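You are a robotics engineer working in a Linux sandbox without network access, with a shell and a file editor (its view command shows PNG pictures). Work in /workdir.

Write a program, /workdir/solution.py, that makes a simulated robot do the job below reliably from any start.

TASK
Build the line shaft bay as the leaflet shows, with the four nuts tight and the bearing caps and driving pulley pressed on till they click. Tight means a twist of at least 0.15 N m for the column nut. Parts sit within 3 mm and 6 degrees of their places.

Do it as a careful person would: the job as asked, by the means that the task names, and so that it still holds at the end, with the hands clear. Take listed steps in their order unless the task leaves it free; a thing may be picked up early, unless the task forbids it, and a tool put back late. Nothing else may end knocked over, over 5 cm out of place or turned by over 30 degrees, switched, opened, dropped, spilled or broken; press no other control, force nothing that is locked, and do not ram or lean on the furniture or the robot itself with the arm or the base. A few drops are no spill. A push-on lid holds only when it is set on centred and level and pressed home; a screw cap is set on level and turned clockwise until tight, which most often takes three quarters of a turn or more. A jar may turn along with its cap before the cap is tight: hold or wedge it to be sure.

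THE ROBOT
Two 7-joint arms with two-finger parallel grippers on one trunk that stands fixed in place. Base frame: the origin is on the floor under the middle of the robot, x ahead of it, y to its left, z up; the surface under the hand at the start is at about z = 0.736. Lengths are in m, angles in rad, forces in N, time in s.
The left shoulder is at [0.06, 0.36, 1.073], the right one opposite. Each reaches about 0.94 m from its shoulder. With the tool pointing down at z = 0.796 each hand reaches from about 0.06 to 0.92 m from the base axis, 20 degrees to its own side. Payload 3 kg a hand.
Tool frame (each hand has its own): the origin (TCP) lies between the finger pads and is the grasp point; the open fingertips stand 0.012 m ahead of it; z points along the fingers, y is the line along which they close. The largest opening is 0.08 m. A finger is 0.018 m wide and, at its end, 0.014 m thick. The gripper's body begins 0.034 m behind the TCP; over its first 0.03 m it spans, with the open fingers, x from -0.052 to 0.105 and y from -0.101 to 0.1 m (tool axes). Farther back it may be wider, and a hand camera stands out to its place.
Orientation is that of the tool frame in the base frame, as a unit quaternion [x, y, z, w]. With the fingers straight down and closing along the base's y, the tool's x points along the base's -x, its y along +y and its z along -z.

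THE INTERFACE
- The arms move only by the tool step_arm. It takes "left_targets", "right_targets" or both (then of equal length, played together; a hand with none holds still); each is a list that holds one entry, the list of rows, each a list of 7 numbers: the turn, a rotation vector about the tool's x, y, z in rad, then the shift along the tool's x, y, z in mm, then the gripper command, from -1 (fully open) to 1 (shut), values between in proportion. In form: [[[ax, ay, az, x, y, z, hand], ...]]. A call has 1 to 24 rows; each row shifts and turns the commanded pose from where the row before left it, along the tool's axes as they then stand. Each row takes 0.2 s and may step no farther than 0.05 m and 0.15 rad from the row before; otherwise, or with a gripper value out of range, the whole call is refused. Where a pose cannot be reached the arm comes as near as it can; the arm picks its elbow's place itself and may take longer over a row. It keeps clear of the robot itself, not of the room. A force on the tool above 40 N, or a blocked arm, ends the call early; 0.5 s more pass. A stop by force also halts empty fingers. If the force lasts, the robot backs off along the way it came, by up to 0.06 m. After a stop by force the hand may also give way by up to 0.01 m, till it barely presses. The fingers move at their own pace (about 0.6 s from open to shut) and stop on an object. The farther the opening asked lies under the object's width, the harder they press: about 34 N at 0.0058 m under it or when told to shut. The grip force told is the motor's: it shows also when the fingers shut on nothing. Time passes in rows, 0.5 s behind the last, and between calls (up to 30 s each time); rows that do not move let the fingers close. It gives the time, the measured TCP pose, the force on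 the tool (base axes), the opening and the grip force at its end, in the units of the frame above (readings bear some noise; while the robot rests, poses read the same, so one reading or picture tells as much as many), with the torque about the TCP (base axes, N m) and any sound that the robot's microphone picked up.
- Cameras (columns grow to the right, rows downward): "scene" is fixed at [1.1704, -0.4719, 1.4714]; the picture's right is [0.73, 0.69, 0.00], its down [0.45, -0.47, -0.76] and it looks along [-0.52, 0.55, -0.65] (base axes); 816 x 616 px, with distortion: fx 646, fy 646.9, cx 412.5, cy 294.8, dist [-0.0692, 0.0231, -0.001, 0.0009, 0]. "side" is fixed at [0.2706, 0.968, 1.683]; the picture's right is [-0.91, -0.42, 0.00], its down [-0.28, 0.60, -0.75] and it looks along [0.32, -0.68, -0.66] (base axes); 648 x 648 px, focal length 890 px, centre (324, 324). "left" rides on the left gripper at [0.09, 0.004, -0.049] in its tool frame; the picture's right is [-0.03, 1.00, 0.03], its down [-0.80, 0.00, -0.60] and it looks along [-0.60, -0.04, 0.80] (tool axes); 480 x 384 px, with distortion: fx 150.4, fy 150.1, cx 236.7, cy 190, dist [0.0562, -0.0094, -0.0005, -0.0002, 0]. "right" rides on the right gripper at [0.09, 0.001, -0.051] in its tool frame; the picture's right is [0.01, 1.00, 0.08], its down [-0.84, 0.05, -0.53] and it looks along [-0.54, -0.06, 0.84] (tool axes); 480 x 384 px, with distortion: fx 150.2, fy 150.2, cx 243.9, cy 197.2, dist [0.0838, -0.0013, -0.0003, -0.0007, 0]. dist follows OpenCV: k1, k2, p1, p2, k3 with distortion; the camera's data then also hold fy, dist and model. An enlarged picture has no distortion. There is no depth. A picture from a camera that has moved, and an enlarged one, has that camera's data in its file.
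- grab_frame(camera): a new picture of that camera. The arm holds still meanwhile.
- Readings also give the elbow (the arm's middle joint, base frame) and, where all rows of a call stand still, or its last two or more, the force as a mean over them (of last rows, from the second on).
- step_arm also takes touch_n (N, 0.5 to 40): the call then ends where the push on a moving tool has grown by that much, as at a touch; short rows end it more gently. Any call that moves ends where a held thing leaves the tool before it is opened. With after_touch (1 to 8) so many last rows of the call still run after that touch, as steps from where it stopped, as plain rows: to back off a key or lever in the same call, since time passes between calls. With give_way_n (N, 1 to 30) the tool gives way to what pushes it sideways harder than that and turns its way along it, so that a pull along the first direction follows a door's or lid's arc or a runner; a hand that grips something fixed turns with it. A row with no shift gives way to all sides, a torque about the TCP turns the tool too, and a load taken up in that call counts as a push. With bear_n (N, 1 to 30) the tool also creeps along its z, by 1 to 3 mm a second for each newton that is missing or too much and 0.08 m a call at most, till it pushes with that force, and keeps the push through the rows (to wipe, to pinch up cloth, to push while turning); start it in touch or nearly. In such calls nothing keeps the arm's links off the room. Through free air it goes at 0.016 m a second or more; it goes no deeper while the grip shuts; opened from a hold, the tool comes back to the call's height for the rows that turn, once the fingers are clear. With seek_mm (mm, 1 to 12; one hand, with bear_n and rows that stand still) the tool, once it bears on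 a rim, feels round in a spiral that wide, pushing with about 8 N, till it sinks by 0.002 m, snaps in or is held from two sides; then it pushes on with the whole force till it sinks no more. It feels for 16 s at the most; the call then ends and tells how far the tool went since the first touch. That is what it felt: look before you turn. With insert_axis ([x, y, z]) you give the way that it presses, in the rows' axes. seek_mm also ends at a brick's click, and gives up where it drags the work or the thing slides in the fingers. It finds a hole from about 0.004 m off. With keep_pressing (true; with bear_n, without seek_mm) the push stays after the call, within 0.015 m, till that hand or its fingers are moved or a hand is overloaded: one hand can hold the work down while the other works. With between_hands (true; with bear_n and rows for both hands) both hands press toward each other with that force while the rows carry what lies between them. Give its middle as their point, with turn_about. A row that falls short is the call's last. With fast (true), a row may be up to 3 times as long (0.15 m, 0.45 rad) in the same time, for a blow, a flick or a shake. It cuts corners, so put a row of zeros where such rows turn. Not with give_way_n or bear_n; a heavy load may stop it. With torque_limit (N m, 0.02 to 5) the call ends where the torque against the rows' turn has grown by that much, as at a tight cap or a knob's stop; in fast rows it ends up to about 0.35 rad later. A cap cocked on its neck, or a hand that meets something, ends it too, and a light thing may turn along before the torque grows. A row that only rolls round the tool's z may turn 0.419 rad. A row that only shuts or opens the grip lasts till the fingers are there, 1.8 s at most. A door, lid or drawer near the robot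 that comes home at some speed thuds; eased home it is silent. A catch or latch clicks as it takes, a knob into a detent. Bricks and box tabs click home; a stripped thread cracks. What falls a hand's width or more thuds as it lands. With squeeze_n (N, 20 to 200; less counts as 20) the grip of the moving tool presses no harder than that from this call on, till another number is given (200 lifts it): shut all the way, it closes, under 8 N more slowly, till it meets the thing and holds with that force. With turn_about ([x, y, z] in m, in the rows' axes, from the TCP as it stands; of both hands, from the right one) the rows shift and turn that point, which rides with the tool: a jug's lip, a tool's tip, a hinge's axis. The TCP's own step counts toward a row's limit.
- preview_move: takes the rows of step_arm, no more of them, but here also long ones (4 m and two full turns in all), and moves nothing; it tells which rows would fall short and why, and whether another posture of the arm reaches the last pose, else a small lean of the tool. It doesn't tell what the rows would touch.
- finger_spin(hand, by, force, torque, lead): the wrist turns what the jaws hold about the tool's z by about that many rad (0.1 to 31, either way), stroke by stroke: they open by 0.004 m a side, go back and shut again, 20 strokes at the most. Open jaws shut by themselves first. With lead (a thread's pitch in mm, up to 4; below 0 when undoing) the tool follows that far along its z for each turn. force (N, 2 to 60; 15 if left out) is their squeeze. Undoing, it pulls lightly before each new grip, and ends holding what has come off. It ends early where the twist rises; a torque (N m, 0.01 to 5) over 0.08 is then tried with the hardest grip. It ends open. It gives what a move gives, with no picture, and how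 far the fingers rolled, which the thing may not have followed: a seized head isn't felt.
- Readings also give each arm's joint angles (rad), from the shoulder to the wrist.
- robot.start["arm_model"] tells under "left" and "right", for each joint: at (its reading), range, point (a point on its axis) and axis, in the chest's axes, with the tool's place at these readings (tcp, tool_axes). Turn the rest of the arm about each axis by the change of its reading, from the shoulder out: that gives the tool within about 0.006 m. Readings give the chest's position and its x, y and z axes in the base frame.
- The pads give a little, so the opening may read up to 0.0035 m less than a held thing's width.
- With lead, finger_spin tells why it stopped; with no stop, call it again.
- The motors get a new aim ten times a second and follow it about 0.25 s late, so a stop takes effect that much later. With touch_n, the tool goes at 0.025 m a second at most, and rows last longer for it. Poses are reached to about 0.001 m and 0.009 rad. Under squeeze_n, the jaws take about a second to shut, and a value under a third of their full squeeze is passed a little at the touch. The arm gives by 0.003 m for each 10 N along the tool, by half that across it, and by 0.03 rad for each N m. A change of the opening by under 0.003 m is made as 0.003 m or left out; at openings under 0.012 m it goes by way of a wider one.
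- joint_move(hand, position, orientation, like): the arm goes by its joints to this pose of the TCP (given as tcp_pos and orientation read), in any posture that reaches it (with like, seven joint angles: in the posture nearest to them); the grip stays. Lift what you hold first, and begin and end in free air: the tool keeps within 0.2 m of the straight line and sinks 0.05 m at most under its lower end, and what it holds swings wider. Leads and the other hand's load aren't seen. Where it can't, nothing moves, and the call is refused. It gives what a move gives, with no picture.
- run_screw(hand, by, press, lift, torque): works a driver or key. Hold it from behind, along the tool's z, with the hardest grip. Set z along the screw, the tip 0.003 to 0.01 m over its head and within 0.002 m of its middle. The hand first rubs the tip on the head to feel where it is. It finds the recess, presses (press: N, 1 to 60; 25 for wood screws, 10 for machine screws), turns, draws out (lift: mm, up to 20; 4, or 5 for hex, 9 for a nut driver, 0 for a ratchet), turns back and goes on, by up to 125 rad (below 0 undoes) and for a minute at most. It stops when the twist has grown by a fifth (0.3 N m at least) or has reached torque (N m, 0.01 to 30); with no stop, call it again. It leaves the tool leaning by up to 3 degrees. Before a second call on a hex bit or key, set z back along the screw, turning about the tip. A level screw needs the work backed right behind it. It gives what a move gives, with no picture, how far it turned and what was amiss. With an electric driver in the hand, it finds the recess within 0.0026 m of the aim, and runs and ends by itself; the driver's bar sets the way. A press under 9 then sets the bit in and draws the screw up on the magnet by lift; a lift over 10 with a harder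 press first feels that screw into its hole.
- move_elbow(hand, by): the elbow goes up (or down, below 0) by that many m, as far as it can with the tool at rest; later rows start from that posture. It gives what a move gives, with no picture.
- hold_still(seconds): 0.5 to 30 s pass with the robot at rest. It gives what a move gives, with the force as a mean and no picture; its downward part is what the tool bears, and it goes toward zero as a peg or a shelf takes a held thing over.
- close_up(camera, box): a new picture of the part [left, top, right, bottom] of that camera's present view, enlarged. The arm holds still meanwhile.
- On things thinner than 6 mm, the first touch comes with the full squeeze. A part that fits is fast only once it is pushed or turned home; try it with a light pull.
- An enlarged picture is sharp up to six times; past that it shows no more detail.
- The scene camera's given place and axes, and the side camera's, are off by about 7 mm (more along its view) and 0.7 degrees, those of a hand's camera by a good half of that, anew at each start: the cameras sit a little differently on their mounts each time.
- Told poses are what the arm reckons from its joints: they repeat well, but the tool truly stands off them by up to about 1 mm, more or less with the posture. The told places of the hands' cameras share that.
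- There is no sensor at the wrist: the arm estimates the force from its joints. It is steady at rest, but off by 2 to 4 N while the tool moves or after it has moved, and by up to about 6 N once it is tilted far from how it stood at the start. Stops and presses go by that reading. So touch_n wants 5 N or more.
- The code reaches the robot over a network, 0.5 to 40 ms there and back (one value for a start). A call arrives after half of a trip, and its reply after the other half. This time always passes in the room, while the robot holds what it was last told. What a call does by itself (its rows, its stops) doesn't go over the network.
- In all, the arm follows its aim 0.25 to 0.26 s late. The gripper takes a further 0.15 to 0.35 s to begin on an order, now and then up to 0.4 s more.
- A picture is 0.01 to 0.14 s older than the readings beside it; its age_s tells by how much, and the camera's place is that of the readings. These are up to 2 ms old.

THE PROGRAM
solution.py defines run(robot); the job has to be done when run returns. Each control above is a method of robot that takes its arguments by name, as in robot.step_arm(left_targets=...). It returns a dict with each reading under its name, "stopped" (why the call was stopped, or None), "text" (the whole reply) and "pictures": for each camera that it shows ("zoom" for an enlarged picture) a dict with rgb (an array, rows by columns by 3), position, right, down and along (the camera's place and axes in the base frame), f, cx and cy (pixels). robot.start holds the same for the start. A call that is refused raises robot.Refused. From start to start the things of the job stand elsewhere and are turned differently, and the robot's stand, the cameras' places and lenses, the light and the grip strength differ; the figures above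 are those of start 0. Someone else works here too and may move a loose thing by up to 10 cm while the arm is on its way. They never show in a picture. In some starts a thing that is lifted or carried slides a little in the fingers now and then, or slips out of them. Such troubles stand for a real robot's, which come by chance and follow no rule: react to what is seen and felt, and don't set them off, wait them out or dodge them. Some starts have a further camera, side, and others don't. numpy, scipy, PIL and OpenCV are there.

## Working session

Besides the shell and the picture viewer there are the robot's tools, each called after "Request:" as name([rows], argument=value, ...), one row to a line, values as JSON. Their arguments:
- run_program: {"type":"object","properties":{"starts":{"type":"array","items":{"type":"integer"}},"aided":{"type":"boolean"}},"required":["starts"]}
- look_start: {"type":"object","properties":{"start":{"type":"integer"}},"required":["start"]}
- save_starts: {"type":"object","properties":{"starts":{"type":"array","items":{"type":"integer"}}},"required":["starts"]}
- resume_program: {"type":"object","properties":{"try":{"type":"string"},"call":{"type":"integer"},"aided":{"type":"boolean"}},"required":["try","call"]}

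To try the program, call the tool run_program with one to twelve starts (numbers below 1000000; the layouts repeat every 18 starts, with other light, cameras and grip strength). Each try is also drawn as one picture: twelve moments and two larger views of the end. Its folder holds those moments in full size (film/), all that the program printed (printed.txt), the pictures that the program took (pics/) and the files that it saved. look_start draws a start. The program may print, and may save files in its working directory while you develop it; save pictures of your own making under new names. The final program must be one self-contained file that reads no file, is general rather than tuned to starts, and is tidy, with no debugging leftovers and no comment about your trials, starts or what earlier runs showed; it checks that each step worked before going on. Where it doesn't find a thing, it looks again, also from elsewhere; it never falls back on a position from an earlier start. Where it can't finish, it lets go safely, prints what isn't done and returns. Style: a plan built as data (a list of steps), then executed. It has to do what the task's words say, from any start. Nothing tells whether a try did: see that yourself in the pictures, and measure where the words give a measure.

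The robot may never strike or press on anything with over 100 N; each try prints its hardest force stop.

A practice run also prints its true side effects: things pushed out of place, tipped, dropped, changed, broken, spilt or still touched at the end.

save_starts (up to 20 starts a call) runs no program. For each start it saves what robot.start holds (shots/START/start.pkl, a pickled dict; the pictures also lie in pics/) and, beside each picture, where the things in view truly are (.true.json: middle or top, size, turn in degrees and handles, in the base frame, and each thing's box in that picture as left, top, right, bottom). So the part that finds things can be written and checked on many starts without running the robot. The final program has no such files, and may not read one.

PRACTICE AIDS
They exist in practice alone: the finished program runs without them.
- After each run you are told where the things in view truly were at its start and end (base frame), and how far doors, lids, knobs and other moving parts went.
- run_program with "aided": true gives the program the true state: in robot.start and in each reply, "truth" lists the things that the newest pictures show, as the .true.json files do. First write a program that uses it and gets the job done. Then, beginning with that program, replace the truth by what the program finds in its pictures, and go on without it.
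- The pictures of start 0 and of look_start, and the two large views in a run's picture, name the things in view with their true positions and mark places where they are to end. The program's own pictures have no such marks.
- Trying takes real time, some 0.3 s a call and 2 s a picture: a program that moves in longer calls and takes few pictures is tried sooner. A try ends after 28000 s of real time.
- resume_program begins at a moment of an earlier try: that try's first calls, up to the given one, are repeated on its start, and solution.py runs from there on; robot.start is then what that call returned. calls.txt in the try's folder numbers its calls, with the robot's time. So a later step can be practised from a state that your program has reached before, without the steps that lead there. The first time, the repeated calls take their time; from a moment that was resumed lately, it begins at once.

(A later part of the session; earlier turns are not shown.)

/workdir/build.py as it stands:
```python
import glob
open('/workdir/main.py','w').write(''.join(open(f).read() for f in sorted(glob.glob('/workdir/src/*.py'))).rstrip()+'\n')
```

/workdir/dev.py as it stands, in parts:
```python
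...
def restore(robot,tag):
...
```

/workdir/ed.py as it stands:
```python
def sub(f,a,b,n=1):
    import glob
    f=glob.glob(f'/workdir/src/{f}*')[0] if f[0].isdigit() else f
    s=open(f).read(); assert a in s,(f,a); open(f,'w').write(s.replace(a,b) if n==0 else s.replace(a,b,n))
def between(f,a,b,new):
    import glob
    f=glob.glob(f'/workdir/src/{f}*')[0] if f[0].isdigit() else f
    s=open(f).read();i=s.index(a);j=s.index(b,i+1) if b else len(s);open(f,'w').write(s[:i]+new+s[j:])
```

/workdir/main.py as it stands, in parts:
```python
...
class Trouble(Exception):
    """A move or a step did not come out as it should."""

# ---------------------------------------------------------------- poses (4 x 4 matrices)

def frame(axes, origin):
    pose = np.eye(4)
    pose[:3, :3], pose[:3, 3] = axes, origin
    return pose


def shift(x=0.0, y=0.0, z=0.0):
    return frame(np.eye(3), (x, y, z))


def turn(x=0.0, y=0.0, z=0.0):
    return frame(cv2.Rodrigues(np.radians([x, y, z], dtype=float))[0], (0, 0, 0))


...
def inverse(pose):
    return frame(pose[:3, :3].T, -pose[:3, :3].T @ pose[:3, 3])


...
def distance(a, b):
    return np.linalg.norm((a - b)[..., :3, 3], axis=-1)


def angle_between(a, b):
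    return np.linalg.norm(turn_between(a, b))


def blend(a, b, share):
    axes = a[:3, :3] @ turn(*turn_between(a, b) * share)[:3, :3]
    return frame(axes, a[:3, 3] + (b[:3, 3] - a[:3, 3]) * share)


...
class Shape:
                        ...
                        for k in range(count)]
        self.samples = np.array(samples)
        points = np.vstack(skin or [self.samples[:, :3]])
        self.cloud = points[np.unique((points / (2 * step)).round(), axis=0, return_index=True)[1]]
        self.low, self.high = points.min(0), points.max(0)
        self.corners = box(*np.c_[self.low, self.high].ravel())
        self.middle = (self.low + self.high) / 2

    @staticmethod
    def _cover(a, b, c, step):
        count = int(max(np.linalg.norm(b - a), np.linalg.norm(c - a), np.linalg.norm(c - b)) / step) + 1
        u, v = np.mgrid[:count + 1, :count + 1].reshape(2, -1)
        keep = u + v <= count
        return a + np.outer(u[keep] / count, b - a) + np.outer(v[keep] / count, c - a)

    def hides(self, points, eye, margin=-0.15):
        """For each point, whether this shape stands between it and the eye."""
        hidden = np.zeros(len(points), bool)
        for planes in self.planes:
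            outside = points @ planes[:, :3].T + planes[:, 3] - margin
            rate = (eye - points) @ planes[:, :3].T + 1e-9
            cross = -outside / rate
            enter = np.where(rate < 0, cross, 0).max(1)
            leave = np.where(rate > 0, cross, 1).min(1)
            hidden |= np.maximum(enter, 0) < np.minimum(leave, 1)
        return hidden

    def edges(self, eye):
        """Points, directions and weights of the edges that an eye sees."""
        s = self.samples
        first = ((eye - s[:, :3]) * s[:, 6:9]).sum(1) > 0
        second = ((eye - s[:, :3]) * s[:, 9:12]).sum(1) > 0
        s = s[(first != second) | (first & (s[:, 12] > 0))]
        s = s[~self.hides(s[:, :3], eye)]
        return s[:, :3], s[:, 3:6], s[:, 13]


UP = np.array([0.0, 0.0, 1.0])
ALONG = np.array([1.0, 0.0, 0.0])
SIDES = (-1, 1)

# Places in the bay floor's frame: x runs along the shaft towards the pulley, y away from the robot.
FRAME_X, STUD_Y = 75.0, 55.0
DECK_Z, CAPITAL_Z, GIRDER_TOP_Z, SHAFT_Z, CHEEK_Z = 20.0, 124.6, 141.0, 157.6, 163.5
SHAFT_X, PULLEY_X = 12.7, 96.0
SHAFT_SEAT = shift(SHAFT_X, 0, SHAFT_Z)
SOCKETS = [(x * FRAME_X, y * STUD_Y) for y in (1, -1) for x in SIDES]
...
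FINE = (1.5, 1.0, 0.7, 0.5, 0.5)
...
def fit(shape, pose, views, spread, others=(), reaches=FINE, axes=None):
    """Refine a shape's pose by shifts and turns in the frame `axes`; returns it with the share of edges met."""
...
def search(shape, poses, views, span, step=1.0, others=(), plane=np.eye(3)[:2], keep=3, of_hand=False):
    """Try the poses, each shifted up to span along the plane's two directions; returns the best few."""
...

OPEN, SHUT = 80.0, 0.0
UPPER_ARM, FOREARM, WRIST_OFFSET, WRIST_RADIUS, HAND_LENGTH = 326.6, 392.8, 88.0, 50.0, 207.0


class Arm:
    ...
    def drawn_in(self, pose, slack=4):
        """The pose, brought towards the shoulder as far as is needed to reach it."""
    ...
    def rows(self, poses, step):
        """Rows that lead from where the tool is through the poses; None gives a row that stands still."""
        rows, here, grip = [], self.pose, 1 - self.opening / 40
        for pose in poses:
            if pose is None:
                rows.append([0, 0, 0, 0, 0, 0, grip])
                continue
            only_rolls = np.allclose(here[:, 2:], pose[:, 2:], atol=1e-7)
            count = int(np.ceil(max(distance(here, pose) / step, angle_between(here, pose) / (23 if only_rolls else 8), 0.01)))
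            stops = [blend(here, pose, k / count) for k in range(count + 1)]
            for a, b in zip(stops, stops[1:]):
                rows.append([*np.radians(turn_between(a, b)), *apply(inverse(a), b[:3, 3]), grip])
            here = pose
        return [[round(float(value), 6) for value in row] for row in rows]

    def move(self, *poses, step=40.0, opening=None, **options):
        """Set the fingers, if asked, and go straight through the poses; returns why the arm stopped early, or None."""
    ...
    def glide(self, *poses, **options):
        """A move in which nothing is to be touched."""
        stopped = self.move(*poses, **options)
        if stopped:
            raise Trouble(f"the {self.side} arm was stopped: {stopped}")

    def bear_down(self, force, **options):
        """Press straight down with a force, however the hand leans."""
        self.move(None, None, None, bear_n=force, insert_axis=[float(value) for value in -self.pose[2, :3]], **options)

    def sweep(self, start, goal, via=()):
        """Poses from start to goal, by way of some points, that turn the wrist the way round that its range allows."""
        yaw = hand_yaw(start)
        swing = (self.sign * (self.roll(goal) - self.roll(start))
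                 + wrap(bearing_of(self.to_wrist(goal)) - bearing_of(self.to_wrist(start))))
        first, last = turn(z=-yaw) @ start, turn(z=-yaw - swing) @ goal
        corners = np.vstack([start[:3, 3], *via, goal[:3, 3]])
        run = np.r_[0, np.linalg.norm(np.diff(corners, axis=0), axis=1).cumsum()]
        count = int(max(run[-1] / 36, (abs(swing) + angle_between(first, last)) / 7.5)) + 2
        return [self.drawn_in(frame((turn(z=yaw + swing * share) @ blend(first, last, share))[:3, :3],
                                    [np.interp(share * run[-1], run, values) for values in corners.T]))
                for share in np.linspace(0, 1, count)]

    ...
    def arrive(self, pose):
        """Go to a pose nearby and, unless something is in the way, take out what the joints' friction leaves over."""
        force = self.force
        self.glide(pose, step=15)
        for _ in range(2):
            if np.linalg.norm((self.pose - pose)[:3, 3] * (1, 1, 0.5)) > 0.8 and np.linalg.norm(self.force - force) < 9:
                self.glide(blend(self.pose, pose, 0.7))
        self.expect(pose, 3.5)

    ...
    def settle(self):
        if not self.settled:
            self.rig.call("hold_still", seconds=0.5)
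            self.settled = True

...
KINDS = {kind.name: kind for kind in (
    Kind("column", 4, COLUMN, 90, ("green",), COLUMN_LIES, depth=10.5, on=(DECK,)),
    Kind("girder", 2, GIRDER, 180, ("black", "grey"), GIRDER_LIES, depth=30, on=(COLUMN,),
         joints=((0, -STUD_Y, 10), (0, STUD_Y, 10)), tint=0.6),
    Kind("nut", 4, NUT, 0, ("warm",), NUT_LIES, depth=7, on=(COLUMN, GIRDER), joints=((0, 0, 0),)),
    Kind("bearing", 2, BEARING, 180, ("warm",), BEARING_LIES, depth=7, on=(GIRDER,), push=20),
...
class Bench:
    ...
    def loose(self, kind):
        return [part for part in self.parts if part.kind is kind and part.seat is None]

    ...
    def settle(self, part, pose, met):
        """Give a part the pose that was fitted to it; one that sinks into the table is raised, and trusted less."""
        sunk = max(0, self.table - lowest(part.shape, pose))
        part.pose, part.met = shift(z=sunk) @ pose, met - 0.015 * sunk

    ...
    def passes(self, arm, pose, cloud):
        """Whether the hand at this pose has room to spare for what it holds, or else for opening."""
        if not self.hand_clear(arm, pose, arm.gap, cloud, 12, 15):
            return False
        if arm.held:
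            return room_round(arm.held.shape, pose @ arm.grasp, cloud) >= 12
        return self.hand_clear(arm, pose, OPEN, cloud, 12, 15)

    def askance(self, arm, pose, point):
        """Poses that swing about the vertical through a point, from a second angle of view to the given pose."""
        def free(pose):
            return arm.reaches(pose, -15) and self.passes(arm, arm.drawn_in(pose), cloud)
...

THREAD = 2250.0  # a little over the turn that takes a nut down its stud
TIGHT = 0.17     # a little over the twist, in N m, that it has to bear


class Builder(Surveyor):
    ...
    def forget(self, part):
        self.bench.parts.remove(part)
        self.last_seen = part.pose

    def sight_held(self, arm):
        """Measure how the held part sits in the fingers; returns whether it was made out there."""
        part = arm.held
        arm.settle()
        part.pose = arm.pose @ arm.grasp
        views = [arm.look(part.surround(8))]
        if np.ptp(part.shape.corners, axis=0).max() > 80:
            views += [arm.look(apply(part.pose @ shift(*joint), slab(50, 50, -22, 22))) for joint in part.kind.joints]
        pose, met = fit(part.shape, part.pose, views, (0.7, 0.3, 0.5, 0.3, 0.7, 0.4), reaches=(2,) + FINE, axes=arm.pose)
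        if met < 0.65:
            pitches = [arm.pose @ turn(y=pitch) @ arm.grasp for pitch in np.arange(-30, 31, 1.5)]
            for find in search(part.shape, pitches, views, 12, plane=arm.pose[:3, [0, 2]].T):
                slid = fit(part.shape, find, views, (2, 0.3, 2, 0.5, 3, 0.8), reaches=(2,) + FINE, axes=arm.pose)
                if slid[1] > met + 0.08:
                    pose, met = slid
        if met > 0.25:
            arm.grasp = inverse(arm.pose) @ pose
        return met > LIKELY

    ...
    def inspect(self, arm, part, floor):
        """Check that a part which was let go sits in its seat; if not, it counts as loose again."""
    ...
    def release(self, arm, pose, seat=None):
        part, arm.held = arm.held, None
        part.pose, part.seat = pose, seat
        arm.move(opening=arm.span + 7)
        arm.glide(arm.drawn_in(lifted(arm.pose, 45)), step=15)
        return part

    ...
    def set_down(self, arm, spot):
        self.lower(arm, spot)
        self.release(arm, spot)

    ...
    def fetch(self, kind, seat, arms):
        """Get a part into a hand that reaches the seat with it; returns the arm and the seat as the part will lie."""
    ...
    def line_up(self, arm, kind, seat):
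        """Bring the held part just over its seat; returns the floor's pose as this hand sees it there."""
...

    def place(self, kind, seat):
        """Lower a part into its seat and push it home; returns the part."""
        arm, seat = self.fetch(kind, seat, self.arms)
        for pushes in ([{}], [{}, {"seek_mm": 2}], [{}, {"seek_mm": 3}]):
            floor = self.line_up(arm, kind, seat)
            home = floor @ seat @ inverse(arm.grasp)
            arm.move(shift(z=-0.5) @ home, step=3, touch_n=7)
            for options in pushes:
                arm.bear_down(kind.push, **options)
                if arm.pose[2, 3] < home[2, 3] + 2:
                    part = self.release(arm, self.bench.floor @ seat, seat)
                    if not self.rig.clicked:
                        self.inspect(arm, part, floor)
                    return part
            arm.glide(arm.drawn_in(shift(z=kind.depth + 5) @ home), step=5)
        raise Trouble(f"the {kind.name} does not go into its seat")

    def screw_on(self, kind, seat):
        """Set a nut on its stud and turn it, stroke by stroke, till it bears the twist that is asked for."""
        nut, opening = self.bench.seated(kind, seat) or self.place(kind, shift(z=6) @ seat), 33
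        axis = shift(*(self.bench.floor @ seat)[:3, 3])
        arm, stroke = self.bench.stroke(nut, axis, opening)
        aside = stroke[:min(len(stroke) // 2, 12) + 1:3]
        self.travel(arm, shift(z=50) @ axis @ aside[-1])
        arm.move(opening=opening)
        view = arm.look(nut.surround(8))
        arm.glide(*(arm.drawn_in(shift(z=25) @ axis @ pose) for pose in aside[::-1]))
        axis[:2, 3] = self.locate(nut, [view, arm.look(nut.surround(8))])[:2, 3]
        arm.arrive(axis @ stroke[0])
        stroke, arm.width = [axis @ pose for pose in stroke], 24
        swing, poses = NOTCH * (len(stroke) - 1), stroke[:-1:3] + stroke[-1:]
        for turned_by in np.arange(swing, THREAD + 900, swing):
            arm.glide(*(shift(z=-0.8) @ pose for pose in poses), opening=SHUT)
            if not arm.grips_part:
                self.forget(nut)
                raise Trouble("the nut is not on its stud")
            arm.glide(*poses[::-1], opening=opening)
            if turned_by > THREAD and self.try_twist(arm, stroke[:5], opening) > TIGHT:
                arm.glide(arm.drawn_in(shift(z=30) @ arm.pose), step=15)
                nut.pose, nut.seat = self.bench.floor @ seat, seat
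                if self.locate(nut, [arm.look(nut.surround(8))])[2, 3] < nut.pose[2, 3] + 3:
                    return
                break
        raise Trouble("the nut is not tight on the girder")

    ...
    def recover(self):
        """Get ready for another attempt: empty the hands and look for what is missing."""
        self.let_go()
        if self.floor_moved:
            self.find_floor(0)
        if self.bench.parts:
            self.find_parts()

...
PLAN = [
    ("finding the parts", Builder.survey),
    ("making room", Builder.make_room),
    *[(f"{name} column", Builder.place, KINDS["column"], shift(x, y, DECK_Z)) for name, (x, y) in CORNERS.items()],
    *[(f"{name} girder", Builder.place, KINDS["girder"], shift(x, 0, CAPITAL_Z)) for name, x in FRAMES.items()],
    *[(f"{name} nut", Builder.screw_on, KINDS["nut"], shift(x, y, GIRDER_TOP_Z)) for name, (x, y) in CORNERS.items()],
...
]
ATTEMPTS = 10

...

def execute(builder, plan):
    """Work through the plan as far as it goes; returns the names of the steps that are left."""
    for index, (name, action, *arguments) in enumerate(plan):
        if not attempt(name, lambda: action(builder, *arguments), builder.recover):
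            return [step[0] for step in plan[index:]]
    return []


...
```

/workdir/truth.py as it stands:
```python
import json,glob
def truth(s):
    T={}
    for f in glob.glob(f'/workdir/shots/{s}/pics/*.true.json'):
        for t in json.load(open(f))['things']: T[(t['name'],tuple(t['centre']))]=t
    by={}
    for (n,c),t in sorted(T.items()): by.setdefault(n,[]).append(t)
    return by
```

View /workdir/v/a.png

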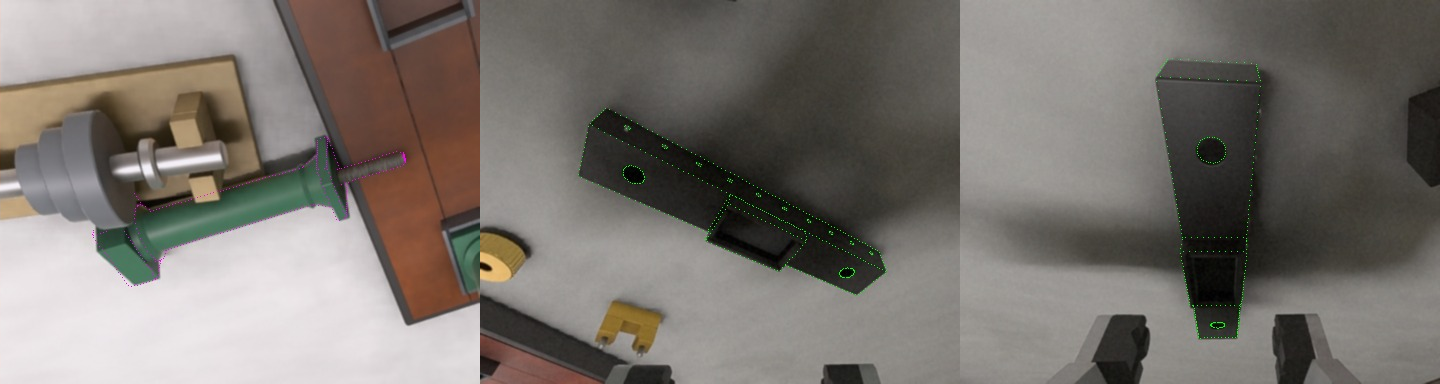

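```bash
cd /workdir && cat > e_.py <<'E'
from ed import *
sub('10','''

# ---------------------------------------------------------------- poses''','''

class Blocked(Trouble):
    """An arm has met something that was not to be in its way."""


# ---------------------------------------------------------------- poses''')
sub('40','''OPEN, SHUT = 80.0, 0.0
''','''OPEN, SHUT = 80.0, 0.0
DESCENT = 13.0      # the longest step down in one row, so that the arm can stop gently
''')
sub('40','''            count = int(np.ceil(max(distance(here, pose) / step, angle_between(here, pose) / (23 if only_rolls else 8), 0.01)))
''','''            count = int(np.ceil(max(distance(here, pose) / step, (here - pose)[2, 3] / DESCENT,
                                    angle_between(here, pose) / (23 if only_rolls else 8), 0.01)))
''')
sub('40','raise Trouble(f"the {self.side} arm was stopped','raise Blocked(f"the {self.side} arm was stopped')
sub('40','''        self.glide(pose, step=15)
        for _ in range(2):''','''        self.glide(blend(self.pose, pose, 1 - 5 / max(5, distance(self.pose, pose))), pose, step=15)
        for _ in range(2):''')
sub('40','''    def sweep(self''','''    def ease_off(self, force):
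        """Take back what the arm has given under such a push."""
        self.glide(shift(z=2.5 + 0.35 * force) @ self.pose, step=5)

    def sweep(self''')
sub('70','''        pose, met = fit(part.shape, part.pose, views, (0.7, 0.3, 0.5, 0.3, 0.7, 0.4), reaches=(2,) + FINE, axes=arm.pose)
        if met < 0.65:
            pitches = [arm.pose @ turn(y=pitch) @ arm.grasp for pitch in np.arange(-30, 31, 1.5)]
            for find in search(part.shape, pitches, views, 12, plane=arm.pose[:3, [0, 2]].T):
                slid = fit(part.shape, find, views, (2, 0.3, 2, 0.5, 3, 0.8), reaches=(2,) + FINE, axes=arm.pose)
                if slid[1] > met + 0.08:
                    pose, met = slid
''','''        pose, met = best_of([part.pose], firm, (part.pose, 0.0), 0)
        pose, met = best_of([shift(z=-sag) @ part.pose for sag in (2, 4, 6)], firm, (pose, met), 0.04)
        if met < 0.65:
            pitches = [arm.pose @ turn(y=pitch) @ arm.grasp for pitch in np.arange(-30, 31, 1.5)]
            finds = search(part.shape, pitches, views, 12, plane=arm.pose[:3, [0, 2]].T)
            pose, met = best_of(finds, (2, 0.3, 2, 0.5, 3, 0.8), (pose, met), 0.08)
''')
sub('70','''        part = arm.held
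        arm.settle()
''','''        def best_of(guesses, spread, best, margin):
            for guess in guesses:
                found = fit(part.shape, guess, views, spread, reaches=(2,) + FINE, axes=arm.pose)
                best = found if found[1] > best[1] + margin else best
            return best

        part, firm = arm.held, (0.7, 0.3, 0.5, 0.3, 0.7, 0.4)
        arm.settle()
''')
between('70','    def place(self','    def screw_on','''    @staticmethod
    def insert(arm, home, force, search_width):
        """Push the held part down, easing off between the pushes; returns how far the hand is short of home."""
        arm.move(shift(z=-0.5) @ home, step=3, touch_n=7)
        for options in ({}, {}, {"seek_mm": search_width} if search_width else {}):
            arm.bear_down(force, **options)
            if arm.pose[2, 3] < home[2, 3] + HOME:
                break
            arm.ease_off(force)
        return arm.pose[2, 3] - home[2, 3]

    @staticmethod
    def unjam(arm, force):
        """Open the fingers, so that a part which sticks in its seat can right itself, and push it again."""
        part, arm.held = arm.held, None
        arm.move(opening=arm.span + 5)
        arm.move(opening=SHUT)
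        arm.held = part
        arm.bear_down(force)

    def place(self, kind, seat):
        """Put a part into its seat and return it. Once it has entered it is not drawn back, lest it lift the frame."""
        arm, seat = self.fetch(kind, seat, self.arms)
        for search_width in (0, 2, 3):
            floor = self.line_up(arm, kind, seat)
            home = floor @ seat @ inverse(arm.grasp)
            short = self.insert(arm, home, kind.push, search_width)
            if short < min(kind.depth - 1.3, 8) or self.rig.clicked:
                if short > HOME and not self.rig.clicked:
                    self.unjam(arm, kind.push + 6)
                part = self.release(arm, self.bench.floor @ seat, seat)
                if not self.rig.clicked:
                    self.inspect(arm, part, floor)
                return part
            arm.glide(arm.drawn_in(shift(z=kind.depth + 5) @ home), step=5)
        raise Trouble(f"the {kind.name} does not go into its seat")

''')
sub('70','''TIGHT = 0.17 ''','''HOME = 2.0       # a part is in its seat when the hand has come so near to where it should be
TIGHT = 0.17 ''')
sub('70','''            if arm.held:
                self.set_down(arm, arm.errand[0])
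''','''            try:
                if arm.held:
                    self.set_down(arm, arm.errand[0])
            except Blocked:
                if arm.held:
                    self.forget(self.release(arm, arm.pose @ arm.grasp))
''')
between('80','ATTEMPTS = ','def execute','''ATTEMPTS, BLOCKED_ATTEMPTS = 10, 3


def attempt(name, action, recover):
    """Try an action till it works, a few times at the most; returns whether it did."""
    troubles = []
    while len(troubles) < ATTEMPTS and sum(isinstance(trouble, Blocked) for trouble in troubles) < BLOCKED_ATTEMPTS:
        try:
            if troubles:
                recover()
            action()
            return True
        except Trouble as trouble:
            troubles.append(trouble)
            print(f"{name}: {trouble}")
    return False


''')
sub('70','''THREAD = 2250.0  # a little over the turn that takes a nut down its stud
HOME = 2.0       # a part is in its seat when the hand has come so near to where it should be
''','''HOME = 2.0       # a part is in its seat when the hand has come so near to where it should be
THREAD = 2250.0  # a little over the turn that takes a nut down its stud
''')
E
python3 e_.py && python3 build.py && cat > solution.py <<'E'
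import sys
sys.path.insert(0,'/workdir')
from dev import *
def run(robot):
    B=restore(robot,'13');b=B.bench;N[0]=842;a=B.arms[1];K=KINDS['bearing'];p=b.loose(K)[0]
    a.held,a.width,a.span,a.opening=p,16,16,0
    home=shift(803.4,-60.8,911.2)@frame(a.pose[:3,:3],0)
    short=B.insert(a,home,20,0);print('short',short)
    if short>2: B.unjam(a,26);print('after',a.pose[2,3]-911.2)
    seat=PLAN[13][3];B.release(a,b.floor@seat,seat)
    try: B.inspect(a,p,b.floor@shift(.3,1.5));print('ok')
    except Trouble as e: print(e)
E
```

```text
(no output)
```

Request:
resume_program(try="050_start130", call=842)

```text
start 130: the program ran to its end; ended at 1416 s after 14 calls; force stops 0; side effects: none; picture: runs/051_start130/film.png
truly, at the start (base frame, m): bay floor middle [0.784, 0.012, 0.761], turned -76.0 degrees; bay column middle [0.858, 0.271, 0.813], turned -77.0 degrees; bay column middle [0.88, 0.359, 0.813], turned -48.0 degrees; bay column middle [0.853, -0.135, 0.813], turned -65.0 degrees; bay column middle [0.958, -0.219, 0.813], turned -68.0 degrees; bay girder middle [0.663, 0.397, 0.758], turned -47.0 degrees; shaft bearing middle [0.779, 0.269, 0.761], turned -87.0 degrees; bay girder middle [0.617, 0.471, 0.758], turned -62.0 degrees; shaft bearing middle [0.773, 0.216, 0.761], turned -94.0 degrees; line shaft middle [0.76, -0.291, 0.779], turned -162.0 degrees; column nut middle [0.639, 0.055, 0.754], turned -74.0 degrees; column nut middle [0.576, 0.111, 0.754], turned -61.0 degrees; column nut middle [0.625, -0.019, 0.754], turned -67.0 degrees; column nut middle [0.66, -0.063, 0.754], turned -41.0 degrees; bearing cap middle [0.585, 0.237, 0.758], turned -57.0 degrees; bearing cap middle [0.69, 0.188, 0.758], turned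 -67.0 degrees
truly, at the end (base frame, m): bay floor middle [0.784, 0.012, 0.761], turned -76.0 degrees; bay column middle [0.819, 0.098, 0.833], turned -76.0 degrees; bay column middle [0.713, 0.071, 0.833], turned -77.0 degrees; bay column middle [0.856, -0.047, 0.833], turned -77.0 degrees; bay column middle [0.75, -0.075, 0.833], turned -77.0 degrees; bay girder middle [0.766, 0.084, 0.883], turned -75.0 degrees; shaft bearing middle [0.804, -0.061, 0.902], turned -75.0 degrees; bay girder middle [0.804, -0.061, 0.883], turned 105.0 degrees; shaft bearing middle [0.767, 0.084, 0.902], turned -75.0 degrees; line shaft middle [0.76, -0.291, 0.779], turned -162.0 degrees; column nut middle [0.819, 0.098, 0.895], turned -106.0 degrees; column nut middle [0.713, 0.071, 0.895], turned -94.0 degrees; column nut middle [0.75, -0.075, 0.895], turned -85.0 degrees; column nut middle [0.856, -0.047, 0.895], turned -73.0 degrees; bearing cap middle [0.585, 0.237, 0.758], turned -57.0 degrees; bearing cap middle [0.69, 0.188, 0.758], turned -67.0 degrees
short 3.0
after 2.7999999999999545
ok
```

```bash
cd /workdir && ls && wc -l src/* && cat sol_dev.py && cat ok.sh && cat lg.sh
```

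```text
__pycache__
build.py
cj.py
data
dev.py
e_.py
ed.py
hs.py
lg.sh
main.py
mo.py
montage.py
ms.py
off.py
ok.sh
old
pd.py
pics
ps.py
runs
sheet.py
shots
slips.py
sol_dev.py
sol_drop.py
sol_topple.py
solution.py
src
st.py
start0
states
t1.py
t10.py
t11.py
t12.py
t12.sh
t13.py
t14.py
t15.py
t16.py
t17.py
t18.py
t19.py
t2.py
t20.py
t21.py
t22.py
t23.py
t23b.py
t24.py
t25.py
t25b.py
t26.py
t27.py
t28.py
t29.py
t3.py
t30.py
t31.py
t32.py
t32b.py
t33.py
t34.py
t35.py
t36.py
t37.py
t37.sh
t38.py
t39.py
t4.py
t40.py
t41.py
t42.py
t43.py
t44.py
t45.py
t46.py
t5.py
t6.py
t7.py
t8.py
t9.py
t_.py
truth.py
tw.py
v
   201 src/10_geometry.py
    64 src/20_shapes.py
   226 src/30_vision.py
    80 src/35_chart.py
   250 src/40_arm.py
   531 src/50_bench.py
   206 src/60_survey.py
   430 src/70_skills.py
    48 src/80_plan.py
  2036 total
import sys
sys.path.insert(0,'/workdir')
from dev import *
def run(robot): run_plan(robot)
for d in runs/$1_*; do echo -n "${d##*start}:$(grep -c 'heard: snap' $d/log.txt)/$(grep -c thud $d/log.txt)/$(grep -c FAILED $d/log.txt) "; done; echo
#!/bin/bash
# lg.sh run from to : compact log between call numbers
awk -v a=$2 -v b=$3 '/^#/{n=substr($1,2)+0} n>=a && n<=b' runs/$1/log.txt | sed 's/<_run[a-z_<]*//; s/<run / /; s/  */ /g; s/<fetch<place//; s/\[ /[/g; s/ \]/]/g' | cut -c1-${4:-170}
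```

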